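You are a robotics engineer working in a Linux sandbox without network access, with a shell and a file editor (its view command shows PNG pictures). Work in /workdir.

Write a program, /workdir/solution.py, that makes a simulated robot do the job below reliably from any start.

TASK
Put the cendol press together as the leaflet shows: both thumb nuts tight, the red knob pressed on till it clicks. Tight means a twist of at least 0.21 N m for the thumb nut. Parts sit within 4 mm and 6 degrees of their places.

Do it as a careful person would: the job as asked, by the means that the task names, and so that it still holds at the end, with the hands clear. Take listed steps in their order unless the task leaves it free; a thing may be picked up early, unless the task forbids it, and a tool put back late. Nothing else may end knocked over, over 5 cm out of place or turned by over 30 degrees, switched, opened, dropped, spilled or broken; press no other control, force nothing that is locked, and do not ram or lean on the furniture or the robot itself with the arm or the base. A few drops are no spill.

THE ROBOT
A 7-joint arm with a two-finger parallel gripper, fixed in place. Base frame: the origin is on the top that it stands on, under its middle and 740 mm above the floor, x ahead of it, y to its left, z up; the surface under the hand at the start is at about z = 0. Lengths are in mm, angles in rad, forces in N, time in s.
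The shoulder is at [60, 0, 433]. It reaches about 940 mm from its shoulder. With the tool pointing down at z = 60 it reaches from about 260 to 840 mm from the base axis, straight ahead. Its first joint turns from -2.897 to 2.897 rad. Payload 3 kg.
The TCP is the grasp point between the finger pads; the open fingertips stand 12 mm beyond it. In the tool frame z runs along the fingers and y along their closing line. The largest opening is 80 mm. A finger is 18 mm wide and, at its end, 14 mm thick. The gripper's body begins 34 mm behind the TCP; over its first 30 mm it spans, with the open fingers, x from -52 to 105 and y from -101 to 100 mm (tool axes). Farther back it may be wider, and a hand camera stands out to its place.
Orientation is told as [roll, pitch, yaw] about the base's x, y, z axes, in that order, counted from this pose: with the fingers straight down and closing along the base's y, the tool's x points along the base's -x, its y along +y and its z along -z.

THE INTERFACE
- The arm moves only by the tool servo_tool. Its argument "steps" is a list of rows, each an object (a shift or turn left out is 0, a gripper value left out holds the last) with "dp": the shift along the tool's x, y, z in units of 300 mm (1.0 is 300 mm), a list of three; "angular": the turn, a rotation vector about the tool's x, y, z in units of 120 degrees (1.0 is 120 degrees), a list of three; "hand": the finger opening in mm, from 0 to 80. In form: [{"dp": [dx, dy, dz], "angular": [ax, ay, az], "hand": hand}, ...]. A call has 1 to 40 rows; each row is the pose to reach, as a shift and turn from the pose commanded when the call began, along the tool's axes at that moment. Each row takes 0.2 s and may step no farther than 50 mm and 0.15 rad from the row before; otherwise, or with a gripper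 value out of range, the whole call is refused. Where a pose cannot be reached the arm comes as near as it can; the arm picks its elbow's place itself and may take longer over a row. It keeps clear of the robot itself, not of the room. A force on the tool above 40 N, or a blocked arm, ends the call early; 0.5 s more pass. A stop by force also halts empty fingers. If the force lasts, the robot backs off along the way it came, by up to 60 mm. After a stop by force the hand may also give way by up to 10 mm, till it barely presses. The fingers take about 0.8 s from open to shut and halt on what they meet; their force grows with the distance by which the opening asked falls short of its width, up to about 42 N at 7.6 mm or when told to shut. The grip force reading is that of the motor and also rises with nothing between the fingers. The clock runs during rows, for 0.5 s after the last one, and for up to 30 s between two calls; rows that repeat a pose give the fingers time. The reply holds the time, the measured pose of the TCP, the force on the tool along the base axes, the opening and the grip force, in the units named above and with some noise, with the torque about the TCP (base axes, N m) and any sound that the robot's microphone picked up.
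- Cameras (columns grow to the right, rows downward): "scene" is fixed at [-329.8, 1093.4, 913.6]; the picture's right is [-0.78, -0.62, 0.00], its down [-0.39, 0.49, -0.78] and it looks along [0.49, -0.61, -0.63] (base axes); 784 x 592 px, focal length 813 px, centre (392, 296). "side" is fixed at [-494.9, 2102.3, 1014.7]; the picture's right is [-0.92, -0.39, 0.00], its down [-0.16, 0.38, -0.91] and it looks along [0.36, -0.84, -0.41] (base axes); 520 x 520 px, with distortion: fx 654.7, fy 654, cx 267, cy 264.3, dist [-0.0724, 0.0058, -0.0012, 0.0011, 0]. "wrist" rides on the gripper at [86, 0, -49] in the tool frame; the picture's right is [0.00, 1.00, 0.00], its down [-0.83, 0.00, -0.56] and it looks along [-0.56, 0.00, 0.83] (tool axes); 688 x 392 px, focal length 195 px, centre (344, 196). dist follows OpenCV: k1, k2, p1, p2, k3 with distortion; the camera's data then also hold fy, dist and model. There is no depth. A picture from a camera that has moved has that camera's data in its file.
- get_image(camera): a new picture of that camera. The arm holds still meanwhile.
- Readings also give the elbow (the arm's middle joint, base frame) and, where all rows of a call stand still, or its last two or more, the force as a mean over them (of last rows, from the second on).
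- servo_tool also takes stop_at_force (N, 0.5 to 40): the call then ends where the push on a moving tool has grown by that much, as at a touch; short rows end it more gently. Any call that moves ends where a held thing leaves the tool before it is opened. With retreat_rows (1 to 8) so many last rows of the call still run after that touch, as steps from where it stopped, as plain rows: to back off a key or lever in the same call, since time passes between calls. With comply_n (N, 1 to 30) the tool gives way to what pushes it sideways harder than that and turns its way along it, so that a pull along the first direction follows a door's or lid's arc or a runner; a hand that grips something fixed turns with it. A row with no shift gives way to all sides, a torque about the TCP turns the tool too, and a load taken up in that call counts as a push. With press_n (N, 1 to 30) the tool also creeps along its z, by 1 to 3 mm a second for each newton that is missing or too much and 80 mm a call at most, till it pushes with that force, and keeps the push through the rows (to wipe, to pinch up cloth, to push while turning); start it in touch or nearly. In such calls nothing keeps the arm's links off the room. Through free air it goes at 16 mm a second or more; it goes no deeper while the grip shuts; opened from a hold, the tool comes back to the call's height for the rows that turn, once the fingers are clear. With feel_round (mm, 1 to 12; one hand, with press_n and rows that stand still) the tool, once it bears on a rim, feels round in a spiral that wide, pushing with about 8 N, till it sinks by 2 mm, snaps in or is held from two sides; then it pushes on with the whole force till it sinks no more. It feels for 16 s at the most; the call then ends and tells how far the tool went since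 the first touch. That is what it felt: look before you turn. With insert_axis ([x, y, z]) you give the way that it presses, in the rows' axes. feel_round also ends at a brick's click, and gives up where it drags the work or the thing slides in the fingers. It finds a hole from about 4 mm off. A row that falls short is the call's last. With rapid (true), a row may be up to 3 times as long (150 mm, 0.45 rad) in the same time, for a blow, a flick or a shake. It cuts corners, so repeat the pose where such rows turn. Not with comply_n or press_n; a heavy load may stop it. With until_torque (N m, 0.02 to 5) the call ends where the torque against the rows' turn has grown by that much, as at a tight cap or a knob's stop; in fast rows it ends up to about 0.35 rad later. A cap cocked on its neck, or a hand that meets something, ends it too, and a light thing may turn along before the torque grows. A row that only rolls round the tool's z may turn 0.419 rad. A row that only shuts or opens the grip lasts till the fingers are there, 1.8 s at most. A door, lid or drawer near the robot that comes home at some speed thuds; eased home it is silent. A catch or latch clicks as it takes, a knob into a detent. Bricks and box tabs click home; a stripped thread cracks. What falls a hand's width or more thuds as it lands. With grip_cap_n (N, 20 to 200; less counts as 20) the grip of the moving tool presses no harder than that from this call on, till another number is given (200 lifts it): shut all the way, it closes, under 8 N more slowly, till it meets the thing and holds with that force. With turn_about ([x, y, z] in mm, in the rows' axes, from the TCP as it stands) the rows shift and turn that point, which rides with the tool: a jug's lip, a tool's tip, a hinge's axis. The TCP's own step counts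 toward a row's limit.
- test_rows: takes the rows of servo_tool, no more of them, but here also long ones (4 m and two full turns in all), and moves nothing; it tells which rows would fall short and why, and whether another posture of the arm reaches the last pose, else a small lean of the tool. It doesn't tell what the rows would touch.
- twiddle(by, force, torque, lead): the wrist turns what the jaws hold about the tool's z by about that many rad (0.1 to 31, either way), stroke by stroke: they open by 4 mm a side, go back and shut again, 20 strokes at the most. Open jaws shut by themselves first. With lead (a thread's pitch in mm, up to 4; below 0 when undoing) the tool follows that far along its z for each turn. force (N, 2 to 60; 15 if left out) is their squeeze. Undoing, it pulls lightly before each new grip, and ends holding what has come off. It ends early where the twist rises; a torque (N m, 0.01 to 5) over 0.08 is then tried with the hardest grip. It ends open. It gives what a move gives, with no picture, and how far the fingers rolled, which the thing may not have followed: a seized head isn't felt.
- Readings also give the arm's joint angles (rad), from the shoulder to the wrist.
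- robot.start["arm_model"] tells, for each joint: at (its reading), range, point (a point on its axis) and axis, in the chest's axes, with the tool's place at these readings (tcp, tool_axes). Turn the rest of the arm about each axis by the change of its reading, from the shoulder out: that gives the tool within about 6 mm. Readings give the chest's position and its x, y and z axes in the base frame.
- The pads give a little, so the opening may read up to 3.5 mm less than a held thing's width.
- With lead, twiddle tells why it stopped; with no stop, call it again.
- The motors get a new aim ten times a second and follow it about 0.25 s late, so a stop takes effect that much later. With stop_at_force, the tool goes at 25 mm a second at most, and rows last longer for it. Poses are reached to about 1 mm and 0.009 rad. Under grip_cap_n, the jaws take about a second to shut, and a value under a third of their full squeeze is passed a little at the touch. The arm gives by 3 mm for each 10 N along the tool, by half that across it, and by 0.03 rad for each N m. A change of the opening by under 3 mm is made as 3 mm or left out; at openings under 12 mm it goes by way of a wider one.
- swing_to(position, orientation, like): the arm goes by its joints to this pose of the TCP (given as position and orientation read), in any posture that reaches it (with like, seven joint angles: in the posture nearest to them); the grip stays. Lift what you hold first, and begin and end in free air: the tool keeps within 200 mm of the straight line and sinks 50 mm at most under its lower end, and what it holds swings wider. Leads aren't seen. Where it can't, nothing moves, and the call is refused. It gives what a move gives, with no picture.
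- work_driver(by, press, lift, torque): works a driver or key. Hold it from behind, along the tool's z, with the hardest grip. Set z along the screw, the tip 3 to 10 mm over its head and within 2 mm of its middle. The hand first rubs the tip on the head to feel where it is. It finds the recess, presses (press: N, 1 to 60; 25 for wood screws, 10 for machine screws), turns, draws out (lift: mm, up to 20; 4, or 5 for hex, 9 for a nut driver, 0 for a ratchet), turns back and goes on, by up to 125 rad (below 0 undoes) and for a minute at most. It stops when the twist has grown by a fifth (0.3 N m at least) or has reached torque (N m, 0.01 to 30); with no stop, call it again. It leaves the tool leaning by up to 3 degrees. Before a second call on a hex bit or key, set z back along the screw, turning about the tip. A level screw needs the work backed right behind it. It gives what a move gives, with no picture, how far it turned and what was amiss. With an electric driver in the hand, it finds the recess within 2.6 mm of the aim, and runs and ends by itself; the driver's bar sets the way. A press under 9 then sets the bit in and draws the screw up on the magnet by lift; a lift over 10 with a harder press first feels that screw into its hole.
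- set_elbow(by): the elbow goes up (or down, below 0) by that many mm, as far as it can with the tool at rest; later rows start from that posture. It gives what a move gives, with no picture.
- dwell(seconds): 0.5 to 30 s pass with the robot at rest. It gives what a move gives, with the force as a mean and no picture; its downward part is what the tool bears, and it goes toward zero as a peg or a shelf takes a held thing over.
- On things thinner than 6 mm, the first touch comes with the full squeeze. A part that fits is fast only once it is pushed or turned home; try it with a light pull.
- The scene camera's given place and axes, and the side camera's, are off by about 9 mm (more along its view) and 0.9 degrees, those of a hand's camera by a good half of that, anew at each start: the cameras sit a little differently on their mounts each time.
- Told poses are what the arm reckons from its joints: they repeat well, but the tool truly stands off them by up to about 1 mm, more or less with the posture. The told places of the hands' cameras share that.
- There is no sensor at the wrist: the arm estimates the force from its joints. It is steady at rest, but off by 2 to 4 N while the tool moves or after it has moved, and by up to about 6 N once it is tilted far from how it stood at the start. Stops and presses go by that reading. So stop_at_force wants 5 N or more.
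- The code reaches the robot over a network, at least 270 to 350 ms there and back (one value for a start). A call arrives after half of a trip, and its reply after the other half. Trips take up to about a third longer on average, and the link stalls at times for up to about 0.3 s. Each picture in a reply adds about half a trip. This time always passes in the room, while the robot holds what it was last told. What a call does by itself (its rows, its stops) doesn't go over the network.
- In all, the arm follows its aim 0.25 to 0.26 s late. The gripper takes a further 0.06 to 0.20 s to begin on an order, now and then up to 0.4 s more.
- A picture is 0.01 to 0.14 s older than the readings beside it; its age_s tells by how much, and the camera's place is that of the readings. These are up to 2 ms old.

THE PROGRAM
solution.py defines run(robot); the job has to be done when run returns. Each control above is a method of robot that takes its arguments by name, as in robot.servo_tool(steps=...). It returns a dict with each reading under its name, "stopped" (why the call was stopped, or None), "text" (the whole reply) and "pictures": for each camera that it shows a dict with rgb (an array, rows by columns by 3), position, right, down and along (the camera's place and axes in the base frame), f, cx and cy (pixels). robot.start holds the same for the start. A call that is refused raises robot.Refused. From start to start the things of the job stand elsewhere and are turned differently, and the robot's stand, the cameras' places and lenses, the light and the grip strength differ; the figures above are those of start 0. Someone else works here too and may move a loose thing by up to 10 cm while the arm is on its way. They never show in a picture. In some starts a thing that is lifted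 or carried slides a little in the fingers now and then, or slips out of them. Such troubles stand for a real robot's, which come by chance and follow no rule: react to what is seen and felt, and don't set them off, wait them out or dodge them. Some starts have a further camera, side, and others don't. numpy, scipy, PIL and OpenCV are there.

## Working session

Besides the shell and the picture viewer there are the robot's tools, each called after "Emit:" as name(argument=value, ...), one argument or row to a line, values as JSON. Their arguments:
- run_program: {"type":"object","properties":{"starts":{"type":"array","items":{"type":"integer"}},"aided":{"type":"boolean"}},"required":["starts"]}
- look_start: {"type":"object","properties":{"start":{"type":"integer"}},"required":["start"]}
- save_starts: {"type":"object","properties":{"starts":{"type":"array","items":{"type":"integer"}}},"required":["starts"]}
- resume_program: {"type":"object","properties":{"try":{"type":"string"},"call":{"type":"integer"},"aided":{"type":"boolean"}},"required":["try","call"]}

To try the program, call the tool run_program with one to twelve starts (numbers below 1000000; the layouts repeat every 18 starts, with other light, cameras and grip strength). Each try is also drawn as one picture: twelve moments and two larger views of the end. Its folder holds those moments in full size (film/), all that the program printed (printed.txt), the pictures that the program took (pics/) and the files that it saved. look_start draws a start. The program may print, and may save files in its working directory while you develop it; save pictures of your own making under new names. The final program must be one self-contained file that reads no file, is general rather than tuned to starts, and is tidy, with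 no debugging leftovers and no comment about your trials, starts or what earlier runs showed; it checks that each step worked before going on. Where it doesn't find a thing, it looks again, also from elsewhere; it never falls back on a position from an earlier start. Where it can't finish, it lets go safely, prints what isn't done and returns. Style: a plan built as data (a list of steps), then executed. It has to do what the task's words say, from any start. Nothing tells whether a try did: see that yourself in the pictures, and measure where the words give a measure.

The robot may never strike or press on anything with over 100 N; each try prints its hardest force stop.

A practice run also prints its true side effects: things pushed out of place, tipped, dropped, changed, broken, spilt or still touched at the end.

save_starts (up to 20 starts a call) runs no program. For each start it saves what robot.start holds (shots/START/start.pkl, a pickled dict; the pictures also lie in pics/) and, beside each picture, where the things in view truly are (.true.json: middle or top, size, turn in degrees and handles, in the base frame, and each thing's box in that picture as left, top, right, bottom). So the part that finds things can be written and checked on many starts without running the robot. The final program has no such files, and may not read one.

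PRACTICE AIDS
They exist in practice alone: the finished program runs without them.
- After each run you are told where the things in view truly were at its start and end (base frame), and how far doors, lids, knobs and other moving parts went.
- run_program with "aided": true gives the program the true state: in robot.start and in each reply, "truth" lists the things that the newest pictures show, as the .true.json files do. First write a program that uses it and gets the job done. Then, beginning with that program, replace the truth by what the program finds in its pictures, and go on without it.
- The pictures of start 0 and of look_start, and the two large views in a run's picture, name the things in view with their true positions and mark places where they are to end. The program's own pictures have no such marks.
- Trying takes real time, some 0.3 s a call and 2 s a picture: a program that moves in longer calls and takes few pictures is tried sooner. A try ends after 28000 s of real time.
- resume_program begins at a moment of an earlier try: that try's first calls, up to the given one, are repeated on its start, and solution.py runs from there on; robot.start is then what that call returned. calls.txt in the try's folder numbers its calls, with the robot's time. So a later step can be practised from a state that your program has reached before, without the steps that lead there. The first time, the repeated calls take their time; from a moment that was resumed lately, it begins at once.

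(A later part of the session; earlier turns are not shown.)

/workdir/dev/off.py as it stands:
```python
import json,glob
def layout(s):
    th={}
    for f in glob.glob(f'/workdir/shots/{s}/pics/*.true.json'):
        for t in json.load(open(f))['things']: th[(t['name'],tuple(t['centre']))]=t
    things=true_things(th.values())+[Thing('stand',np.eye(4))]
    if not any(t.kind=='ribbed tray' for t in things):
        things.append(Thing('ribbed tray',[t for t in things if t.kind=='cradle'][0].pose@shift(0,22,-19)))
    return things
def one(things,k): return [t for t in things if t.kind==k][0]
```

```bash
cd /workdir && cat src/f_looks.py src/g_view.py
```

```text
# ------------------------------------------------------------------------ what the things look like
# An edge is a set of rows: a point, the edge's direction, and for the flank of a cylinder how far
# the outline lies beside that point.

def rim(radius, z, x=0.0):
    points = ring(radius, z, max(14, int(1.8 * radius)))
    return np.c_[points + (x, 0, 0), unit(np.cross(UP, points)), np.zeros(len(points))]


def flank(radius, low, high, x=0.0):
    return np.array([[x, 0, z, 0, 0, 1, side * radius] for side in (-1, 1)
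                     for z in np.linspace(low, high, int((high - low) / 5) + 2)])


def oblong(x, y, z, corner, step=5):
    rows = [[t, side * y, z, 1, 0, 0, 0] for side in (-1, 1)
            for t in np.linspace(corner - x, x - corner, int(2 * x / step))]
    rows += [[side * x, t, z, 0, 1, 0, 0] for side in (-1, 1)
             for t in np.linspace(corner - y, y - corner, max(10, int(2 * y / step)))]
    return np.array(rows, float)


def on_sheet(rows, right, up):
    """Points or edges drawn on the leaflet's sloping sheet."""
    slope = turn(x=63)
    points = apply(shift(y=-97) @ slope @ shift(right, up), rows[:, :3])
    return points if rows.shape[1] == 3 else np.c_[points, apply(slope, rows[:, 3:6]), rows[:, 6]]


def spots(xs, ys, z):
    return np.array([(a * x, b * y, z) for x, y, a, b in product(xs, ys, (-1, 1), (-1, 1))], float)


EDGE_LISTS = {
    "base": [oblong(99.8, 59.8, 17.7, 6), rim(37.9, 23)] + [
        edge for x in (-POST, POST)
        for edge in (rim(9.9, 70, x), flank(9.8, 25, 66, x), flank(3.8, 80, 174, x))],
    "bowl": [rim(52.2, 40.7)],
    "cradle": [oblong(92, 29.1, 8, 8), rim(22.6, 7.5), rim(4.5, 7.6, -POST), rim(4.5, 7.6, POST)],
    "spacer": [rim(9.9, 74), rim(4.3, 74), flank(9.8, 4, 70), rim(9.9, 0)],
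    "sieve": [rim(29.2, 21), rim(25.5, 20), flank(29, 9, 19), rim(28.8, 7)],
    "barrel": [rim(21, 60), flank(24, 6, 56), rim(24, 0)],
    "plunger": [rim(20.5, 14.4), rim(20.5, 0), flank(3.9, 18, 136), flank(2.5, 140, 146)],
    "lid": [rim(26.8, 16), rim(4, 16), rim(26.9, 6.3)],
    "yoke": [oblong(92, 14.1, 12, 6), oblong(92, 13.9, 0, 6)] + [
        rim(4.5, 11.6, x) for x in (-POST, 0, POST)],
    "nut": [rim(14.5, 16), rim(3.6, 16), flank(14.4, 3, 13), rim(14.5, 0)],
    "knob": [rim(19.9, 25.6), rim(19.6, 13.7), flank(19.8, 15, 24)],
    "ribbed tray": [oblong(120, 130, 14, 20, 10)],
    "blue tray": [oblong(128.2, 128.2, 14, 20, 10)],
    "leaflet": [on_sheet(oblong(210, 148.5, 0, 5, 14), 0, 153.5),
                on_sheet(oblong(45.5, 28, 0, 3), 151.5, 50)],
}
EDGES = {kind: np.vstack(edges) for kind, edges in EDGE_LISTS.items()}

# Ranges of hue, saturation and brightness, with the table taken as grey of brightness 1.
COLOURS = {
    "green": ((125, 155), (0.15, 0.6), (0.4, 1.05)),
    "blue": ((200, 228), (0.16, 0.5), (0.45, 1.2)),
    "red": ((-10, 9), (0.42, 1), (0.4, 2)),
    "brass": ((33, 56), (0.48, 1), (0.35, 2.5)),
    "wood": ((19, 28), (0.45, 0.75), (0.35, 1.3)),
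    "beige": ((25, 42), (0.19, 0.36), (0.45, 1.25)),
    "cream": ((22, 46), (0.11, 0.26), (0.9, 2)),
    "white": ((-60, 50), (0.03, 0.13), (1.05, 2.5)),
    "steel": ((-80, 40), (0.025, 0.1), (0.6, 2)),
    "black": ((-90, 270), (0, 0.36), (0, 0.45)),
    "dark": ((-90, 270), (0, 1), (0, 0.38)),
}

# Each thing's colour, with points that show it and points round the thing that do not.
PATCHES = {
    "base": ("green", spots((15, 50, 90), (20, 50), 18), oblong(112, 72, 18, 20, 40)[:, :3]),
    "bowl": ("cream", np.r_[ring(46, 39, 14), ring(22, 30, 6)], ring(60, 41, 14)),
    "cradle": ("steel", spots((30, 58, 85), (8, 22), 8),
               np.r_[oblong(101, 38, 8, 12, 40)[:, :3], ring(8, 6, 8)]),
    "spacer": ("black", np.r_[ring(6, 72, 6), ring(5, 40, 4), ring(6, 4, 6)], ring(16, 74, 14)),
    "sieve": ("brass", np.r_[ring(25, 19, 12), ring(12, 15, 4)], ring(36, 21, 12)),
    "barrel": ("dark", np.r_[ring(16, 60, 10), ring(6, 60, 3)], ring(24, 60, 14)),
    "plunger": ("white", ring(15, 14, 10), ring(28, 14, 10)),
    "lid": ("green", np.r_[ring(22, 15, 10), ring(11, 15, 5)], ring(34, 16, 12)),
    "yoke": ("wood", spots((12, 38, 62, 86), (8,), 11), oblong(101, 24, 12, 10, 40)[:, :3]),
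    "nut": ("brass", ring(9.5, 15, 8), ring(21, 16, 10)),
    "knob": ("red", np.r_[ring(15, 24, 8), ring(5, 28, 3)], ring(27, 25, 10)),
    "ribbed tray": ("beige", np.r_[spots((30, 70, 108), (119,), 6), spots((108,), (25, 75), 6),
                                   spots((20, 55), (35,), 4) + (0, 65, 0)],
                    np.r_[oblong(132, 142, 12, 20, 60)[:, :3],
                          spots((35, 60, 80), (15,), 27) - (0, 22, 0),
                          spots((15, 45, 80), (5,), 31) - (0, 95, 0)]),
    "blue tray": ("blue", spots((40, 116), (40, 116), 6), oblong(141, 141, 12, 20, 60)[:, :3]),
    "leaflet": ("white", on_sheet(np.r_[spots((8, 94, 108, 196), (30, 60), 0),
                                        spots((20, 90, 200), (3,), 0) - (0, 140, 0)], 0, 153),
                on_sheet(np.r_[oblong(222, 160, 0, 20, 40)[:, :3],
                               spots((12, 36), (8, 20), 0) + (151, -103, 0)], 0, 153)),
}


class View:
    """One picture of the hand camera."""

    def __init__(self, picture, eyes):
        self.eyes = eyes
        self.tool = told_pose(picture) @ inverse(eyes.told_mount)
        self.opening = round(eyes.arm.width)
        self.focal = picture["f"]
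        self.centre = np.array([picture["cx"], picture["cy"]]) - 0.5
        self.rgb = cv2.GaussianBlur(picture["rgb"].astype(np.float32), (0, 0), 0.6)
        self.tints = {}
        self.mask_hand()

    def camera(self):
        return self.tool @ self.eyes.mount

    def pixels(self, points):
        """Where points, given in the camera's axes, show in the picture."""
        return points[..., :2] / np.maximum(points[..., 2:], 1e-3) * self.focal + self.centre

    def mask_hand(self):
        self.free = np.zeros(self.rgb.shape[:2], np.uint8)
        self.free[3:-3, 3:-3] = 1
        for solid in hand_solids(self.opening):
            points = apply(inverse(self.eyes.mount), solid.skin(20))
            points = points[points[:, 2] > 25]
            if len(points) > 2:
                cv2.fillConvexPoly(self.free, cv2.convexHull(self.pixels(points).astype(int)), 0)
        self.free = cv2.erode(self.free, np.ones((5, 5), np.uint8))

    def at(self, image, pixels):
        rows, columns = image.shape[:2]
        return image[np.clip(pixels[..., 1] + 0.5, 0, rows - 1).astype(int),
                     np.clip(pixels[..., 0] + 0.5, 0, columns - 1).astype(int)]

    def tint(self, colour, points):
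        """How well the picture has a colour at points of the room, and which of them it shows."""
        if colour not in self.tints:
            hsv = cv2.cvtColor(cv2.blur(self.rgb, (3, 3)) / self.eyes.grey, cv2.COLOR_RGB2HSV)
            hsv[..., 0] = wrap(hsv[..., 0] - 90) + 90
            low, high = np.array(COLOURS[colour], np.float32).T
            soft = np.array([6, 0.3 * low[1] + 0.005, 0.12], np.float32)
            self.tints[colour] = np.clip(1 + np.minimum(hsv - low, high - hsv) / soft, 0, 1).prod(-1)
        pixels = self.pixels(apply(inverse(self.camera()), points))
        shown = self.at(self.free, pixels)
        return self.at(self.tints[colour], pixels) * shown, shown

    def steps(self, pixels, normals, reach):
        """How sharply the colour changes across edges, each half pixel from -reach to reach."""
        offsets = np.arange(-reach - 0.5, reach + 0.6, 0.5)
        spots = (pixels[:, None] + normals[:, None] * offsets[:, None]).astype(np.float32)
        along = (normals[:, None, ::-1] * (1, -1)).astype(np.float32)
        strips = [cv2.remap(self.rgb, spots + side * along, None, cv2.INTER_CUBIC,
                            borderMode=cv2.BORDER_REPLICATE) for side in (-1, 0, 1)]
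        colour = sum(strips) / 3
        change = length(colour[:, 2:] - colour[:, :-2]) - 0.4 * length(strips[2] - strips[0])[:, 1:-1]
        return offsets[1:-1], np.maximum(change, 0) / (colour.mean((1, 2))[:, None] + 20)


def told_pose(picture):
    pose = shift(*picture["position"])
    axes = np.c_[picture["right"], picture["down"], picture["along"]]
    pose[:3, :3] = Rotation.from_matrix(axes).as_matrix()
    return pose


def hidden(points, eye, things, margin):
    """Which of the points lie behind one of the things."""
    ways = np.r_[1, 2, 3.5, 5, 7, 9, np.arange(12, 260, 5.0)]
    span = length(eye - points)[:, None]
    rays = points[:, None] + unit(eye - points)[:, None] * np.minimum(ways, span)[..., None]
    behind = np.zeros(len(points), bool)
    for thing in things:
        behind |= thing.distance(rays, 2.0).min(1) < margin
    return behind


class Outline:
    """The edge points of a thing that one view shows."""

    def __init__(self, kind, pose, view, blockers):
        self.view = view
        points, ways, beside = np.split(EDGES[kind], (3, 6), axis=1)
        eye = view.camera()[:3, 3]
        toward = (apply(inverse(pose), eye) - points) * (1, 1, 0)
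        near = np.minimum(abs(beside) / length(toward)[:, None], 1)
        points = (points + abs(beside) * near * unit(toward)
                  + beside * np.sqrt(1 - near ** 2) * np.cross(UP, unit(toward)))
        placed = apply(pose, points)
        seen = apply(inverse(view.camera()), placed)
        shown = ((near[:, 0] < 0.8) & (seen[:, 2] > 20) & (view.at(view.free, view.pixels(seen)) > 0)
                 & (length(np.cross(unit(placed - eye), ways @ pose[:3, :3].T)) > 0.2)
                 & (placed[:, 2] > 2))
        shown[shown] = ~hidden(placed[shown], eye, [Thing(kind, pose)], -0.3)
        shown[shown] = ~hidden(placed[shown], eye, blockers, 1.2)
        self.points, self.ways, self.index = points[shown], ways[shown], np.flatnonzero(shown)

    def project(self, pose):
        local = inverse(self.view.camera()) @ pose
        seen = apply(local, self.points)
        pixels = self.view.pixels(seen)
        ways = unit(self.view.pixels(seen + 0.1 * self.ways @ local[:3, :3].T) - pixels)
        normals = ways[:, ::-1] * (1, -1)
        slope = np.c_[normals, -(normals * seen[:, :2]).sum(1) / seen[:, 2]]
        slope *= self.view.focal / seen[:, 2:]
        own = slope @ local[:3, :3]
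        self.by_thing = np.c_[own, np.radians(np.cross(self.points, own))]
        self.by_camera = -np.c_[slope, np.radians(np.cross(seen, slope))]
        return pixels, normals

    def misses(self, pose, reach):
        """How far from each point the picture has an edge, in pixels, and how distinct that is."""
        offsets, steps = self.view.steps(*self.project(pose), reach + 0.5)
        before, step, after = steps[:, :-2], steps[:, 1:-1], steps[:, 2:]
        peaks = np.where((step >= before) & (step > after), step, 0)
        best = (np.sqrt(peaks) * np.exp(-0.7 * (offsets[1:-1] / reach) ** 2)).argmax(1)
        before, step, after, peak = (values[np.arange(len(best)), best]
                                     for values in (before, step, after, peaks))
        between = 0.25 * (after - before) / np.maximum(2 * step - before - after, 1e-6)
        return (offsets[1:-1][best] + np.clip(between, -0.25, 0.25),
                np.clip((peak - 0.025) / 0.09, 0, 1))

    def votes(self, pose, moves):
        """How much edge the points would lie on after each of several small moves."""
        pixels, normals = self.project(pose)
        moved = moves @ self.by_thing.T
        reach = min(np.ceil(abs(moved).max()) + 1, 60)
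        steps = self.view.steps(pixels, normals, reach)[1]
        strength = steps / (steps + 0.15)
        columns = np.round(2 * (np.clip(moved, -reach, reach) + reach)).astype(int)
        return strength[np.arange(len(pixels)), columns].sum(1)
```

```bash
cd /workdir && cat src/h_eyes.py; cat dev/spy.py dev/env.py dev/vis.py
```

```text
# For things that are not round: the turn after which they look the same, and their usual height.
PERIODS = {"base": 180, "cradle": 180, "yoke": 180, "blue tray": 90, "ribbed tray": 360,
           "leaflet": 360}
LEVELS = {kind: 19.0 if kind in ("cradle", "yoke") else 0.0 for kind in PERIODS}
EARLY = 1
FLOORS = {"base": 18.0, "blue tray": 4.0, "ribbed tray": 4.0}


class Fit:
    """A thing's pose, drawn onto its edges in some views."""

    def __init__(self, kind, pose, views, blockers, play=None):
        self.kind, self.pose, self.guess = kind, pose, pose
        self.views, self.blockers = views, blockers
        self.play = np.array(play or (20, 20, 0.5, 0.05, 0.05, 20 if kind in PERIODS else 0.01))
        self.trace()

    def trace(self):
        outlines = [Outline(self.kind, self.pose, view, self.blockers) for view in self.views]
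        self.outlines = [outline for outline in outlines if len(outline.points) > 5]
        self.count = sum(len(outline.points) for outline in self.outlines)

    def snap(self, *reaches):
        """Take the best pose on a grid that reaches so far in the three shifts and three turns."""
        count = 13 if np.count_nonzero(reaches) < 4 else 9
        grid = np.stack(np.meshgrid(*(np.linspace(-reach, reach, count if reach else 1)
                                      for reach in reaches)), -1).reshape(-1, 6)
        if self.outlines:
            votes = sum(outline.votes(self.pose, grid) for outline in self.outlines)
            self.guess = self.pose = self.pose @ nudge(grid[votes.argmax()])
            self.trace()
        return self

    def equations(self, reach):
        """Weighted rows: the effect of the thing's motion and of the camera's, and the miss."""
        rows, agreed = [], 0.0
        for outline in self.outlines:
            miss, distinct = outline.misses(self.pose, reach)
            weight = np.sqrt(distinct) / (1 + (2 * miss / reach) ** 2) / 0.7
            rows.append(np.c_[outline.by_thing, outline.by_camera, miss] * weight[:, None])
            agreed += (distinct * np.exp(-miss ** 2)).sum()
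        self.quality = agreed / max(self.count, 1)
        back = inverse(self.pose) @ self.guess
        rows.append(np.c_[np.eye(6, 12), np.r_[back[:3, 3], np.degrees(rotation_vector(back))]]
                    / self.play[:, None])
        return np.vstack(rows)

    def refine(self, reaches=(3, 2.5, 2, 1.5, 1.5)):
        for reach in reaches:
            rows = self.equations(reach)
            self.pose = self.pose @ nudge(np.linalg.lstsq(rows[:, :6], rows[:, 12], rcond=None)[0])
        return self

    def score(self):
        """From 0 to 1, how well edges and colour bear the pose out."""
        colour, inner, _ = PATCHES[self.kind]
        points, right, count = apply(self.pose, inner), 0.5, 1.0
        for outline in self.outlines:
            tint, shown = outline.view.tint(colour, points)
            shown = (shown > 0) & ~hidden(points, outline.view.camera()[:3, 3], self.blockers, -0.5)
            right, count = right + tint[shown].sum(), count + shown.sum()
        return self.quality * np.sqrt(right / count) * self.count / (self.count + 8)


def laid_out(kind, points, places, view):
    """Points of a thing at many places; those in front of a round thing sink to its foot."""
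    laid = places[:, None] + points
    if kind not in PERIODS:
        facing = (view.camera()[:2, 3] - places[:, :2]) @ points[:, :2].T > 0
        laid[..., 2] -= points[:, 2] * (facing & (length(points[:, :2]) > bounds(kind)[1][0] + 3))
    return laid


class Eyes:
    """Finds things in the pictures of the hand camera."""

    def __init__(self, arm):
        self.arm = arm
        self.told_mount = inverse(arm.pose) @ told_pose(arm.robot.start["pictures"]["wrist"])
        self.mount = self.told_mount

    def calibrate(self, base, views):
        """Find how the camera sits on the hand: the base has to stand still from view to view."""
        corners = np.array(list(product((-100, 100), (-60, 60), (18,))))
        sights = []
        for view in views:
            fit = Fit("base", base.pose, [view], self.arm.others(base), (20, 20, 8, 0.4, 0.4, 20))
            fit.snap(24, 24, 0, 0, 0, 7).snap(12, 12, 28, 0, 0, 2).snap(3, 3, 6, 0, 0, 1).refine()
            if fit.count > 100 and fit.quality > 0.4:
                sights.append((view.tool, apply(inverse(view.camera()) @ fit.pose, corners)))
        if len(sights) < 4:
            raise Trouble("the camera could not be calibrated")

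        def misfit(x):
            return np.concatenate([x[:6] / (5, 5, 5, 0.4, 0.4, 0.4)] + [
                (apply(hand @ self.told_mount @ nudge(x[:6]), seen)
                 - apply(base.pose @ nudge((*x[6:8], 0, 0, 0, x[8])), corners)).ravel()
                for hand, seen in sights])
        x = least_squares(misfit, np.zeros(9), loss="soft_l1", diff_step=1e-4).x
        self.mount = self.told_mount @ nudge(x[:6])
        base.pose = base.pose @ nudge((*x[6:8], 0, 0, 0, x[8]))
        self.adjust([base], views)
        return x, len(sights)

    def adjust(self, things, views):
        """Refine the things' poses and the camera's place together."""
        fits = [Fit(thing.kind, thing.pose, views, self.arm.others(thing),
                    (20, 20, 0.01, 0.005, 0.005, 20 if thing.kind in PERIODS else 0.01))
                for thing in things]
        for reach in (3, 2, 1.5, 1.5):
            blocks = [fit.equations(reach) for fit in fits]
            shared = np.vstack(blocks)
            step = np.linalg.lstsq(np.c_[block_diag(*(rows[:, :6] for rows in blocks)),
                                         shared[:, 6:12]], shared[:, 12], rcond=None)[0]
            self.mount = self.mount @ nudge(step[-6:])
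            for thing, fit, own in zip(things, fits, step.reshape(-1, 6)):
                thing.pose = fit.pose = fit.pose @ nudge(own)
        return fits

    def balance(self, view):
        """Take the table, the greenest of the plain surfaces in an overview, as grey."""
        colours = cv2.blur(view.rgb, (9, 9))[:230].reshape(-1, 3)
        plain = colours[(np.ptp(colours, axis=1) < 0.2 * colours.max(1)) & (colours.min(1) > 70)]
        green = plain[:, 1] / plain[:, 0]
        self.grey = 1.05 * np.median(plain[green > np.median(green)], 0)

    def floor(self, point):
        """The height of what a thing would stand on at a place."""
        for thing in self.arm.things:
            if thing.kind in FLOORS:
                if (abs(apply(inverse(thing.pose), point)) < bounds(thing.kind)[1])[:2].all():
                    return FLOORS[thing.kind]
        return 0.0

    def proposals(self, kind, views, middle, radius):
        """Poses at which the pictures have a patch of the thing's colour, the best first."""
        colour, inner, outer = PATCHES[kind]
        size = bounds(kind)[1][:2].min()
        step = np.clip(size / 3.5, 4, 14) + 3 * (kind == "yoke")
        grid = np.mgrid[-radius:radius:step, -radius:radius:step, 0:1].reshape(3, -1).T
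        grid = grid[length(grid) < radius] + (*middle[:2], LEVELS.get(kind, 3))
        yaws = range(0, PERIODS.get(kind, 1), 10 if size < 100 else 5)
        scores = np.zeros((len(yaws), len(grid)))
        for row, yaw in zip(scores, yaws):
            alive = np.arange(len(grid))
            for points, weight in ((inner, 1.0), (outer, -0.8)):
                points = apply(turn(z=yaw), points)
                right, shown = np.sum([view.tint(colour, laid_out(kind, points, grid[alive], view))
                                       for view in views], (0, 3))
                row[alive] += weight * right / (shown + 0.3 * len(points))
                alive = alive[row[alive] > 0.2]
        best, scores = scores.argmax(0), scores.max(0)
        while scores.max() > 0.12:
            i = scores.argmax()
            yield shift(*grid[i]) @ turn(z=yaws[best[i]])
            scores[length(grid - grid[i]) < max(size, 16)] = 0

    def find(self, kind, views, middle, radius, but=None):
        """The best fit of a kind of thing within a radius, clear of the things already known."""
        others, fits = self.arm.others(but), []
        for pose in islice(self.proposals(kind, views, middle, radius), 25):
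            if kind not in LEVELS:
                pose[2, 3] = self.floor(pose[:3, 3])
            core = apply(pose, PATCHES[kind][1])
            if any(thing.distance(core).min() < -3 for thing in others if thing.kind != "unseen"):
                continue
            fit = Fit(kind, pose, views, others)
            if fit.count > 12:
                reach = 8 if kind not in LEVELS else 15
                fits.append(fit.snap(reach, reach, 0, 0, 0, 6 * (kind in LEVELS)).refine())
                if len(fits) == 8 or fits[-1].score() > EARLY:
                    break
        self.fits = fits
        return max(fits, key=Fit.score, default=None)



# ---- development wrapper
import pickle as _pk, time as _time
np.set_printoptions(precision=2,suppress=True,linewidth=200)
NAMES={'press base':'base','enamel bowl':'bowl','cradle plate':'cradle','yoke bar':'yoke','sieve cup':'sieve','barrel lid':'lid','thumb nut':'nut','palm knob':'knob','cendol press leaflet':'leaflet','draining tray':'blue tray'}
class Spy:
    STD=('t','position','orientation','ft_force','moment','width','grasp_force','joint angles','elbow','chest position','chest axes','stopped','text','pictures','truth','arm_model',"joints allow a turn about the tool's z of",'stops so far','taken')
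    def __init__(s,r):
        s.r=r; s.start=r.start; s.Refused=r.Refused; s.n=0; s.np=0; s.last=r.start; s.truth=r.start.get('truth'); s.log=open('log.txt','w',buffering=1); s.tag=''; s.extra={}
        import builtins
        def pr(*a,**k): builtins.print(*a,**k); builtins.print('>>',*a,file=s.log)
        globals()['print']=pr; globals()['SPY']=s
    def note(s,*a):
        import builtins; builtins.print('##',*a,file=s.log)
    def __getattr__(s,name):
        def call(**k):
            try: rep=getattr(s.r,name)(**k)
            except s.r.Refused as e:
                s.log.write(f'REFUSED {name} {e}\n'); raise
            s.n+=1
            kk={a:b for a,b in k.items() if a not in('steps','position','orientation','like')}
            if name=='get_image':
                s.truth=rep.get('truth')
                pc=rep['pictures'][k['camera']]
                _pk.dump(dict(pc,rgb=cv2.imencode('.png',pc['rgb'])[1],reading={a:b for a,b in s.last.items() if a!='pictures'},truth=s.truth,**s.extra),open(f'{s.n:03d}_{s.tag}.pkl','wb'))
                s.log.write(f'{s.n} picture {s.tag}\n')
            elif 'position' in rep:
                s.last=rep
                ex={a:b for a,b in rep.items() if a not in s.STD and not a.startswith('stopped')}
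                s.log.write(f"{s.n} t{rep['t']} {name[:5]}{len(k.get('steps',[])) or ''} {kk or ''} p{rep['position']} o{rep['orientation']} F{rep['ft_force']} M{rep['moment']} w{rep['width']}/{rep['grasp_force']} q{np.round(rep['joint angles'],2).tolist()} {(rep['stopped'] or '')[:60].replace('the force on the tool changed by as much as','force')} {ex or ''}\n".replace(', ',','))
            else: s.log.write(f"{s.n} {name} {rep['text']}\n")
            return rep
        return call
def true_things(truth):
    return [Thing(NAMES.get(t['name'],t['name']),shift(t['centre'][0],t['centre'][1],t['foot_top_z'][0])@turn(z=t['yaw'])) for t in truth or [] if NAMES.get(t['name'],t['name']) in SOLIDS]
import glob,sys,pickle,json,time
for f in sorted(glob.glob('/workdir/src/[a-z]_*.py'))+['/workdir/dev/spy.py','/workdir/dev/off.py']: exec(compile(open(f).read(),f,'exec'))
exec(open('/workdir/dev/env.py').read())
from PIL import Image,ImageDraw
class FakeArm:
    held=None; hold=None; width=80
    others=Pilot.others
def loadpic(f):
    p=pickle.load(open(f,'rb'))
    if p['rgb'].ndim<3: p['rgb']=cv2.imdecode(p['rgb'],1)
    return p
def rundir(s): return sorted(glob.glob(f'/workdir/runs/02[123]_start{s}'))[-1]
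def reading_pose(r):
    class R: start=r
    return Arm(R).pose
def alltruth(pics):
    th={}
    for p in pics:
        for t in p['truth']: th[(t['name'],round(t['centre'][0]/25+.3),round(t['centre'][1]/25+.3)) if t['name'] in('spacer','thumb nut') else t['name']]=t
    out=[]
    for t in true_things(th.values()):
        if not any(o.kind==t.kind and apart(o.pose,t.pose)<5 for o in out): out.append(t)
    return out
def overlay(view,items,scale=3,crop=None,miss=True):
    """items: (Outline,pose)"""
    im=Image.fromarray(np.clip(view.rgb*1.25,0,255).astype('u1')).resize((688*scale,392*scale),Image.BICUBIC); d=ImageDraw.Draw(im); P=[]
    for o,pose in items:
        if not len(o.points): continue
        px,n=o.project(pose); P.append(px)
        for p in (px+.5)*scale: d.rectangle([p[0]-1,p[1]-1,p[0],p[1]],fill=(255,0,255))
    if crop and P:
        P=np.vstack(P); c=(P.min(0)+P.max(0))/2; im=im.crop(tuple(int(v*scale) for v in (c[0]-crop[0]/2,c[1]-crop[1]/2,c[0]+crop[0]/2,c[1]+crop[1]/2)))
    return im
def sheet(ims,cols,out='/workdir/v/a.png'):
    w=max(i.width for i in ims);h=max(i.height for i in ims)
    W=Image.new('RGB',(w*cols,h*((len(ims)+cols-1)//cols)))
    for i,im in enumerate(ims): W.paste(im,((i%cols)*w,(i//cols)*h))
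    W.save(out)
def setup(s,d=None):
    fs=sorted(glob.glob((d or rundir(s))+'/*.pkl')); fs=[f for f in fs if 'scene' not in f]
    pics=[loadpic(f) for f in fs]
    class R: start=pickle.load(open(f'/workdir/shots/{s}/start.pkl','rb'))
    arm=Pilot(R); eyes=Eyes(arm); views=[]
    for p,f in zip(pics,fs):
        arm.width=p['reading']['width']; v=View(p,eyes); v.tag=f.split('/')[-1][:-4]; v.pic=p; views.append(v)
    return arm,eyes,views,alltruth(pics)
def six(p): return np.r_[p[:3,3],np.degrees(rotation_vector(p))]
```

```bash
cd /workdir && cat dev/exp1.py dev/findtest.py dev/two.sh dev/sumf.py dev/off.py dev/dims.py dev/lg.sh; tail -60 solution.py | head -70
```

```text
def tool(yaw=0,tilt=0,roll=0): return turn(z=yaw)@DOWN@turn(y=tilt)@turn(x=roll)
GR={'bowl':[(shift(0,49.5,38)@tool(0,0,r),3,24) for r in (13,)],
 'cradle':[(shift(0,0,7)@tool(40),-8,4)],
 'spacer':[(shift(0,0,71)@tool(0,15),20,40)],
 'sieve':[(shift(0,0,21.5)@tool(),58,76)],
 'barrel':[(shift(0,0,53)@tool(),48,70)],
 'plunger':[(shift(0,0,128)@tool(0,20),8,34)],
 'lid':[(shift(2,0,17.5)@tool(0,42),54,74)],
 'yoke':[(shift(37,0,9)@tool(),28,50)],
 'nut':[(shift(0,0,17)@tool(),29,44)],
 'knob':[(shift(0,0,24)@tool(),40,60)]}
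def station(poses,things,opening,w=None):
    q,s=easiest_posture(poses)
    if q is None: return None,np.inf
    c=min(clearance(apply(p,hand_skin(opening)),things) for p in poses)
    if w and w>0: c=min(c,clearance(apply(poses[-1],hand_skin(w)),things))
    sp=forward(q)[1]
    c2=clearance(sp[:,:3],things,sp[:,3])
    if c<1 or c2<5: return None,np.inf
    return q,s+8/c
def travel(arm,q,things):
    def via(q):
        p=forward(q)[0].copy(); r=p[:2,3]-SHOULDER[:2]; p[:2,3]=SHOULDER[:2]+unit(r)*np.clip(length(r),380,520); p[2,3]=max(p[2,3],330)
        J,s=postures(p); return J[np.argmin(s+((J-q)**2).sum(1))]
    for t in (via(arm.joints),via(q),q):
        a=arm.joints; n=int(abs(t-a).max()/1.5)+1
        try:
            for i in range(n): arm.swing(a+(t-a)*(i+1)/n)
        except SPY.Refused:
            print('refused',a,t,i,n); a=arm.joints
            for i in range(5):
                try: arm.swing(a+(t-a)*(i+1)/5)
                except SPY.Refused: print('again',i)
    SPY.note('swing err',arm.joints-q)
def pic(tag,cam='wrist'):
    SPY.tag=tag; SPY.get_image(camera=cam)
def tr(kind):
    return [{k:v for k,v in t.items() if k not in('size','name')} for t in SPY.truth if NAMES.get(t['name'],t['name'])==kind]
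PL=[('bowl',0,18,200),('cradle',0,70,178),('spacer',76,78,178),('spacer',-76,78,178),('sieve',0,71,78),('barrel',0,82,92),('plunger',0,82,142),('lid',0,136,230)]
def setup(robot):
    import json,glob
    robot=Spy(robot); arm=Arm(robot)
    th={}
    for f in glob.glob(f'/workdir/shots/{START}/pics/*.true.json'):
        for t in json.load(open(f))['things']: th[(t['name'],tuple(t['centre']))]=t
    things=true_things(th.values())+[Thing('stand',np.eye(4))]
    if not any(t.kind=='ribbed tray' for t in things): things.append(Thing('ribbed tray',[t for t in things if t.kind=='cradle'][0].pose@shift(0,22,-19)))
    return robot,arm,things
def transfer(robot,arm,things,kind,x,z,entry,release=True):
        base=[t for t in things if t.kind=='base'][0]
        pic('scene','scene')
        th=[t for t in things if t.kind==kind and t.seat is None][0]
        c=[t for t in true_things(SPY.truth) if t.kind==kind]
        if c and min(apart(t.pose,th.pose) for t in c)<105: th.pose=min(c,key=lambda t:apart(t.pose,th.pose)).pose
        oth=[t for t in things if t is not th]
        G,w,op=GR[kind][0]
        yaws=(0,180) if kind in('cradle','yoke') else range(0,360,10)
        best=min(((*station([shift(z=h)@th.pose@turn(z=y)@G for h in (70,0)],oth,op,w),y) for y in yaws),key=lambda a:a[1])
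        P=th.pose@turn(z=best[2])@G
        seat=base.pose@shift(x,0,z); low=0
        top=max(entry+12,190 if kind!='plunger' else 0)-z
        b2=min(((*station([shift(z=h)@seat@turn(z=y)@G for h in (top,low)],oth,min(80,w+12)),y) for y in yaws),key=lambda a:a[1])
        S=seat@turn(z=b2[2])@G
        print(kind,'pick',best,'place',b2)
        SPY.extra=dict(kind=kind,G=G)
        arm.set_fingers(op)
        J,s=postures(shift(z=130)@P); travel(arm,J[np.argmin(((J-best[0])**2).sum(1))],oth)
        arm.move(shift(z=60)@P); pic(kind+'_pre')
        arm.move(shift(z=20)@P,10); arm.move(P,4,stop_at_force=8); arm.settle(P,[[0,0,0]]); pic(kind+'_at')
        arm.set_fingers(30 if kind=='cradle' else 0); pic(kind+'_shut'); SPY.note(tr(kind))
        arm.move(shift(z=30)@P,8); arm.move(shift(z=130)@P,20); pic(kind+'_up'); SPY.note(tr(kind))
        travel(arm,b2[0],oth); pic(kind+'_over'); SPY.note(tr(kind),'seat',seat[:3,3])
        H=shift(z=(entry+4-z) if kind!='bowl' else 12)@S
        pts=apply(inverse(G),[[0,0,0]] if len(yaws)>2 else [[76,0,0],[-76,0,0]])
        arm.move(H,5,stop_at_force=10); arm.settle(H,pts); pic(kind+'_hover'); SPY.note(tr(kind))
        A=arm.aim; c=shift(*seat[:3,3]); rng=np.random.default_rng(1); e=np.zeros(3); a=0
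        if kind in('cradle','yoke'):
            t=[t for t in true_things(SPY.truth) if t.kind==kind][0]; e=seat[:3,3]-t.pose[:3,3]; a=wrap(heading(seat)-heading(t.pose),180)
        for i in range(14):
            r=rng.normal(size=3)*(0.7,0.7,0.4)*(i>0)
            B=c@shift(.7*e[0]+r[0],.7*e[1]+r[1])@turn(z=.7*a+r[2])@inverse(c)@A
            B[2,3]=arm.aim[2,3]+(4 if i else 0); arm.move(B,5)
            ok=arm.move(shift(z=max(-26,S[2,3]-4-B[2,3]))@B,1,stop_at_force=13)
            if ok and arm.aim[2,3]>S[2,3]: ok=arm.move(shift(z=S[2,3]-4-arm.aim[2,3])@arm.aim,2,stop_at_force=13)
            SPY.note('peck',r,(arm.pose@inverse(G))[2,3])
            if (arm.pose@inverse(G))[2,3]<z+2: break
            pic(kind+'_stuck'); SPY.note(tr(kind))
        SPY.note('foot z',(arm.pose@inverse(G))[2,3])
        pic(kind+'_down'); SPY.note(tr(kind))
        if not release: return th,G,S
        if (arm.pose@inverse(G))[2,3]>z+low+4: print('STUCK'); return
        arm.set_fingers(min(80,w+12)); arm.move(shift(z=40)@arm.aim,10); pic(kind+'_done'); print(tr(kind),tr('base'))
        arm.move(shift(z=top)@S,15)
        th.pose=seat; th.seat=seat
        return True

def pull(robot,arm,things):
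    y=[t for t in things if t.kind=='yoke'][0]; tray=[t for t in things if t.kind=='ribbed tray'][0]
    P=tray.pose@shift(0,-95-14-8,38.5)@tool(90,60)
    print('hook clearance',clearance(apply(P,hand_skin(60)),things))
    arm.set_fingers(60)
    A=tray.pose@shift(0,40,60)@inverse(tray.pose)@P
    q,s=easiest_posture([shift(z=80)@A,A,P]); travel(arm,q,things)
    arm.move(A); pic('yoke_pre'); arm.move(shift(z=14)@P,8,stop_at_force=10); pic('yoke_above'); arm.move(P,3,stop_at_force=8); pic('yoke_hook')
    arm.move(tray.pose@shift(0,92,0)@inverse(tray.pose)@P,4,stop_at_force=12); pic('yoke_pulled'); print(tr('yoke'),tr('ribbed tray'))
    arm.move(shift(z=100)@arm.aim,15); pic('yoke_left')
    y.pose=[t for t in true_things(SPY.truth) if t.kind=='yoke'][0].pose
def refresh(things):
    pic('scene','scene'); new=true_things(SPY.truth); kinds={t.kind for t in new}
    things[:]=[t for t in things if t.kind not in kinds]+new
    for t in things:
        if t.pose[2,3]>60 or t.kind=='bowl' and t.pose[2,3]>15: t.seat=t.pose
exec(open('/workdir/dev/vis.py').read())
cal=pickle.load(open('/workdir/dev/cal.pkl','rb'))
for s in map(int,sys.argv[1:]):
    arm,eyes,views,th=setup(s); eyes.balance(views[0]); out=[]; t0=time.time()
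    def go(kind,V,mid,r):
        f=eyes.find(kind,V,mid,r)
        if f is None: out.append(kind+' NONE'); return
        err=lambda f:min(apart(t.pose,f.pose)+(abs(wrap(heading(t.pose)-heading(f.pose),PERIODS[kind])) if kind in PERIODS else 0) for t in th if t.kind==kind)
        false=max([g.score() for g in eyes.fits if err(g)>25 ]+[0])
        out.append(f"{kind[:3]} {err(f):.0f} {f.score():.2f}/{false:.2f}".replace('0.','.')); t=Thing(kind,f.pose); arm.things.append(t); return t
    c=views[0].camera(); b=go('base',views[:1],c[:3,3]+c[:3,2]*150,400)
    for k in ('blue tray','ribbed tray','leaflet'): go(k,views[:3],b.pose[:3,3],420)
    t1=time.time()
    eyes.calibrate(b,views[:8]); eyes.calibrate(b,views[:8])
    for v in views: v.mask_hand()
    t2=time.time()
    for k in ('bowl','sieve','knob','lid','plunger','barrel'): go(k,views[8:11],one(arm.things,'blue tray').pose[:3,3],280)
    for k in ('yoke','cradle','spacer','spacer','nut','nut'): go(k,views[11:],one(arm.things,'ribbed tray').pose[:3,3],280)
    print(s,'|'.join(out),f'{t1-t0:.0f} {t2-t1:.0f} {time.time()-t2:.0f}s',f"cal{abs(six(inverse(cal[s])@eyes.mount))[:3].max():.1f}",flush=True)
#!/bin/bash
# two.sh script args... : splits args over two processes
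export OMP_NUM_THREADS=1 OPENBLAS_NUM_THREADS=1
s=$1; shift; n=$(( ($#+1)/2 )); a=("$@")
python3 $s "${a[@]:0:n}" > /tmp/1 2>&1 & python3 $s "${a[@]:n}" > /tmp/2 2>&1; wait; cat /tmp/1 /tmp/2
import sys,re,collections
d=collections.defaultdict(list)
for l in sys.stdin:
    if 'NONE' in l or 'Error' in l or 'File' in l: print(l)
    for k,e,a,b in re.findall(r'([a-z]{3}) (\d+) ([.\d]+)/([.\d]+)',l): d[k].append((int(e),float(a),float(b)))
for k,v in d.items(): print(k,'err',max(x[0] for x in v),'true',sorted(x[1] for x in v)[:3],'false',sorted(x[2] for x in v)[-2:])
import json,glob
def layout(s):
    th={}
    for f in glob.glob(f'/workdir/shots/{s}/pics/*.true.json'):
        for t in json.load(open(f))['things']: th[(t['name'],tuple(t['centre']))]=t
    things=true_things(th.values())+[Thing('stand',np.eye(4))]
    if not any(t.kind=='ribbed tray' for t in things):
        things.append(Thing('ribbed tray',[t for t in things if t.kind=='cradle'][0].pose@shift(0,22,-19)))
    return things
def one(things,k): return [t for t in things if t.kind==k][0]
exec(open('/workdir/dev/vis.py').read())
cal=pickle.load(open('/workdir/dev/cal.pkl','rb'))
import collections
acc=collections.defaultdict(list); fitted={}
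def gather(fits,reach=2):
    for f in fits:
        L=EDGE_LISTS[f.kind]; part=np.concatenate([np.full(len(e),i) for i,e in enumerate(L)]); mid=np.array([e[:,:3].mean(0) for e in L])
        for o in f.outlines:
            m,d=o.misses(f.pose,reach); k=part[o.index]
            out=(o.points-mid[k])*(1,1,0); out=unit(out-o.ways*(out*o.ways).sum(1)[:,None])
            rows=np.c_[(o.by_thing[:,:3]*out).sum(1),o.by_thing[:,2],m,d]
            for i in set(k):
                if abs(L[i][0,3])==1 and L[i][-1,4]==1:
                    for ax in (0,1): acc[f.kind,i,'yx'[ax]].append(rows[(k==i)&(o.ways[:,ax]==1)])
                else: acc[f.kind,i,'f' if L[i][0,6] else 'r'].append(rows[k==i])
def report():
  for (kind,i,t),rows in sorted(acc.items()):
    R=np.vstack(rows); x=np.zeros(2); e=EDGE_LISTS[kind][i]
    if len(R)<10: continue
    for _ in range(10):
        r=R[:,2]-R[:,:2]@x; w=np.sqrt(R[:,3])/(1+(r/0.7)**2)
        x=np.linalg.lstsq(np.vstack([R[:,:2]*w[:,None],np.eye(2)*.5]),np.r_[R[:,2]*w,0,0],rcond=None)[0]
    size=abs(e[0,6]) if t=='f' else np.ptp(e[:,1 if t=='y' else 0])/2 if t in 'xy' else length(e[0,:2]-e[:,:2].mean(0))
    print(f"{kind:12s}{i} {t} {size:6.1f} z{e[:,2].mean():6.1f} n{len(R):6d} dr {x[0]:5.2f} dz {x[1]:5.2f} mad {np.median(abs(r)):.2f} distinct {R[:,3].mean():.2f}")
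if __name__=='__main__':
  for s in range(18):
    arm,eyes,views,th=setup(s); eyes.mount=cal[s]; arm.things+=th
    for v in views: v.mask_hand()
    T=[t for t in th if t.kind in EDGES and t.kind!='leaflet']; Z=[t.pose[2,3] for t in T]
    for _ in range(2):
        for t,z in zip(T,Z): t.pose=shift(*t.pose[:2,3],z)@turn(z=heading(t.pose))
        fits=eyes.adjust(T,views)
    gather(fits); print(s,six(inverse(cal[s])@eyes.mount),min((round(f.quality,2),f.kind) for f in fits)) if len(sys.argv)>1 else None; cal[s]=eyes.mount; fitted[s]=[(t.kind,t.pose) for t in th]
  pickle.dump(cal,open('/workdir/dev/cal.pkl','wb')); pickle.dump(fitted,open('/workdir/dev/fitted.pkl','wb'))
  report()
#!/bin/bash
# lg.sh run from to
sed -n "/$2/,/${3:-NEVER}/p" runs/$1*/log.txt | grep -v " picture" | sed 's/q\[[^]]*\] //; s/{.stop_at_force.: \([0-9]*\)}/s\1/; s/force was asked.*//; s/{.mean force.*//' | cut -c1-${4:-170}


# ---- development wrapper
import pickle as _pk, time as _time
np.set_printoptions(precision=2,suppress=True,linewidth=200)
NAMES={'press base':'base','enamel bowl':'bowl','cradle plate':'cradle','yoke bar':'yoke','sieve cup':'sieve','barrel lid':'lid','thumb nut':'nut','palm knob':'knob','cendol press leaflet':'leaflet','draining tray':'blue tray'}
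class Spy:
    STD=('t','position','orientation','ft_force','moment','width','grasp_force','joint angles','elbow','chest position','chest axes','stopped','text','pictures','truth','arm_model',"joints allow a turn about the tool's z of",'stops so far','taken')
    def __init__(s,r):
        s.r=r; s.start=r.start; s.Refused=r.Refused; s.n=0; s.np=0; s.last=r.start; s.truth=r.start.get('truth'); s.log=open('log.txt','w',buffering=1); s.tag=''; s.extra={}
        import builtins
        def pr(*a,**k): builtins.print(*a,**k); builtins.print('>>',*a,file=s.log)
        globals()['print']=pr; globals()['SPY']=s
    def note(s,*a):
        import builtins; builtins.print('##',*a,file=s.log)
    def __getattr__(s,name):
        def call(**k):
            try: rep=getattr(s.r,name)(**k)
            except s.r.Refused as e:
                s.log.write(f'REFUSED {name} {e}\n'); raise
            s.n+=1
            kk={a:b for a,b in k.items() if a not in('steps','position','orientation','like')}
            if name=='get_image':
                s.truth=rep.get('truth')
                pc=rep['pictures'][k['camera']]
                _pk.dump(dict(pc,rgb=cv2.imencode('.png',pc['rgb'])[1],reading={a:b for a,b in s.last.items() if a!='pictures'},truth=s.truth,**s.extra),open(f'{s.n:03d}_{s.tag}.pkl','wb'))
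                s.log.write(f'{s.n} picture {s.tag}\n')
            elif 'position' in rep:
                s.last=rep
                ex={a:b for a,b in rep.items() if a not in s.STD and not a.startswith('stopped')}
                s.log.write(f"{s.n} t{rep['t']} {name[:5]}{len(k.get('steps',[])) or ''} {kk or ''} p{rep['position']} o{rep['orientation']} F{rep['ft_force']} M{rep['moment']} w{rep['width']}/{rep['grasp_force']} q{np.round(rep['joint angles'],2).tolist()} {(rep['stopped'] or '')[:60].replace('the force on the tool changed by as much as','force')} {ex or ''}\n".replace(', ',','))
            else: s.log.write(f"{s.n} {name} {rep['text']}\n")
            return rep
        return call
def true_things(truth):
    return [Thing(NAMES.get(t['name'],t['name']),shift(t['centre'][0],t['centre'][1],t['foot_top_z'][0])@turn(z=t['yaw'])) for t in truth or [] if NAMES.get(t['name'],t['name']) in SOLIDS]

def run(robot):
    robot=Spy(robot); a=Pilot(robot); seen={}
    def pic(tag):
        SPY.tag=tag; SPY.get_image(camera='wrist')
        for t in true_things(SPY.truth): seen[t.kind]=t
    for t in true_things(SPY.truth): seen[t.kind]=t
    a.move(shift(z=max(0,335-a.pose[2,3]))@a.aim)
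    unseen=Thing('unseen',np.eye(4)); a.things.append(unseen)
    sc=robot.start['pictures']['scene']; hit=sc['position']-sc['along']*sc['position'][2]/sc['along'][2]
    def spot(az,r=330): return SHOULDER*(1,1,0)+apply(turn(z=az),(r,0,0))
    assert a.gaze(spot(bearing(hit)),410,0,12); pic('over')
    b=seen['base'].pose[:3,3]
    for d in (-20,20):
        if a.gaze(spot(bearing(b)+d),410,-d,8): pic('high')
    a.things.remove(unseen); a.things+=list(seen.values())+[Thing('fence',seen['leaflet'].pose@shift(y=97))]
    for d,y,t in [(310,-80,5),(320,-40,40),(290,0,15),(320,40,40),(310,80,5)]:
        if a.gaze(b+(0,0,20),d,y,t): pic('cal')
        else: print('skip',d,y,t)
    for k in ('blue tray','ribbed tray'):
        for d,y,t in [(300,-45,10),(300,0,32),(300,45,10)]:
            if a.gaze(seen[k].pose[:3,3]+(0,0,10),d,y,t): pic(k.split()[0])
            else: print('skip',k,d,y,t)
    print('t',a.reply['t'])
```

View /workdir/start0/pics/000_scene.png

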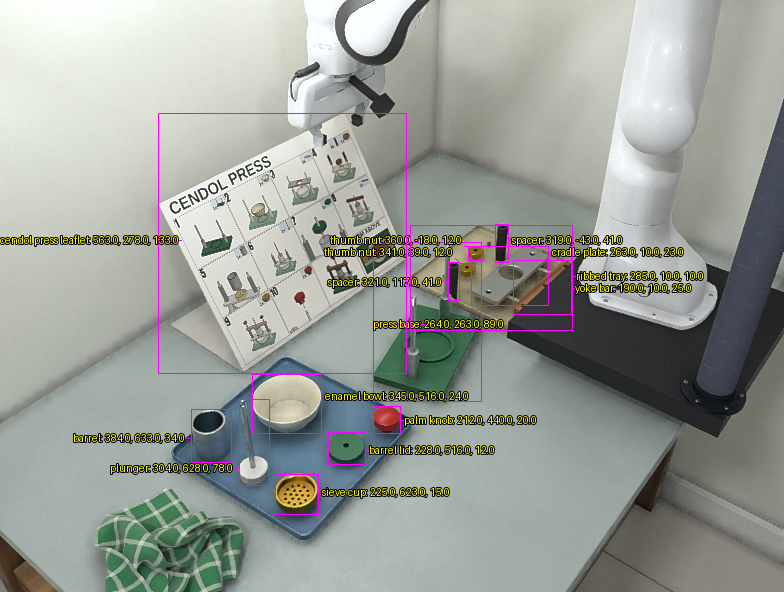

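```bash
cd /workdir && ls runs | head -30 | tr '\n' ' '; ls runs/019*/ | head -50 | tr '\n' ' '; echo; grep -l until_torque runs/*/log.txt; for r in 016 019; do echo == $r; grep '##' runs/$r*/log.txt | tail -4 | cut -c1-400; done
```

```text
002_start0 003_start7 004_start14 005_start7 006_start7 007_start16 008_start16 009_start16 010_start16 011_start16 012_start16 013_start16 014_start16 015_start16 016_start16 017_start16 018_start16 019_start16 021_start0 021_start1 021_start2 021_start7 022_start10 022_start11 022_start12 022_start13 022_start14 022_start15 022_start3 022_start4 001_scene.pkl 004_scene.pkl 010_knob_pre.pkl 013_knob_at.pkl 015_knob_shut.pkl 018_knob_up.pkl 022_knob_over.pkl 024_knob_hover.pkl 027_knob_down.pkl 029_0.pkl 031_1.pkl 033_2.pkl 035_3.pkl 037_4.pkl 039_5.pkl 041_6.pkl 043_7.pkl 045_8.pkl 047_9.pkl 049_10.pkl 051_11.pkl 053_12.pkl 055_13.pkl 057_14.pkl 059_15.pkl 061_16.pkl 063_17.pkl 065_18.pkl 067_open.pkl 069_off.pkl calls.txt film film.png log.txt pics printed.txt solution.py 
runs/018_start16/log.txt
== 016
## [{'centre': [228.0, 289.0, 190.0], 'yaw': 9.0, 'tilt': 0, 'foot_top_z': [182.0, 198.0]}, {'centre': [360.0, -18.0, 12.0], 'yaw': -90.0, 'tilt': 0, 'foot_top_z': [4.0, 20.0]}]
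## peck [0. 0. 0.] 172.20003399998865
## foot z 172.20003399998865
## [{'centre': [229.0, 289.0, 180.0], 'yaw': 10.0, 'tilt': 0, 'foot_top_z': [172.0, 188.0]}, {'centre': [360.0, -18.0, 12.0], 'yaw': -90.0, 'tilt': 0, 'foot_top_z': [4.0, 20.0]}]
== 019
## [{'centre': [303.0, 275.0, 249.0], 'yaw': -112.0, 'tilt': 0, 'foot_top_z': [233.0, 265.0]}]
## peck [0. 0. 0.] 229.3001229269166
## foot z 229.3001229269166
## [{'centre': [303.0, 274.0, 244.0], 'yaw': -112.0, 'tilt': 0, 'foot_top_z': [229.0, 260.0]}]
```

```bash
cd /workdir && dev/lg.sh 019 "nut_hover" "NEVER" 150 | head -24; echo ...; grep -n "torque against\|twist\|until_torque" runs/019*/log.txt | tail -3 | cut -c1-330; echo; tail -22 runs/019*/log.txt | sed 's/q\[[^]]*\] //' | cut -c1-200
```

```text
...

>> 13 [304.0, 276.0, 238.0] 1 [222.0, 254.0] 222.6 [-2.  -2.3 20.3] 39.1  
56 t669.8 servo1  p[304.6,276.4,246.7] o[0.0,0.26,0.677] F[-2.8,-3.2,23.2] M[0.05,0.11,0.13] w39.1/25.2  
57 picture 14
>> 14 [305.0, 277.0, 238.0] 1 [222.0, 254.0] 222.7 [-2.8 -3.2 23.2] 39.1  
58 t671.4 servo1  p[304.8,276.6,246.6] o[0.0,0.26,0.679] F[-3.8,-4.3,26.4] M[0.07,0.07,0.12] w39.1/24.7  
59 picture 15
>> 15 [305.0, 277.0, 238.0] 1 [222.0, 254.0] 222.6 [-3.8 -4.3 26.4] 39.1  
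60 t673.0 servo1  p[304.8,276.5,246.5] o[0.0,0.258,0.679] F[-3.3,-3.7,28.7] M[0.1,0.05,0.12] w39.1/24.7  
61 picture 16
>> 16 [305.0, 277.0, 238.0] 1 [222.0, 254.0] 222.5 [-3.3 -3.7 28.7] 39.1  
62 t674.6 servo1  p[305.2,276.5,245.9] o[0.0,0.257,0.679] F[-3.7,-3.8,30.0] M[0.13,0.06,0.09] w39.1/25.0  
63 picture 17
>> 17 [305.0, 277.0, 238.0] 1 [222.0, 254.0] 221.9 [-3.7 -3.8 30. ] 39.1  
64 t676.1 servo1  p[305.0,276.4,245.3] o[0.0,0.257,0.679] F[-3.2,-3.4,30.4] M[0.1,0.13,0.11] w39.1/25.2  
65 picture 18
>> 18 [305.0, 277.0, 238.0] 1 [222.0, 254.0] 221.3 [-3.2 -3.4 30.4] 39.1  
66 t679.0 servo1  p[304.9,276.2,245.6] o[0.0,0.258,0.679] F[0.8,-1.8,-1.7] M[0.26,0.17,0.07] w56.1/0.1  {'mean force': [0.65,-1.85,-1.49]}
67 picture open
>> open [303.0, 274.0, 238.0] 0 [223.0, 254.0] 221.6 [ 0.65 -1.85 -1.49] 56.1  
68 t680.8 servo2  p[303.1,274.1,273.1] o[0.0,0.258,0.679] F[0.3,-1.0,-1.3] M[0.07,0.16,-0.1] w56.1/0.0  
69 picture off
>> off [303.0, 274.0, 238.0] 0 [223.0, 254.0] 249.1 [ 0.3 -1.  -1.3] 56.1  
```

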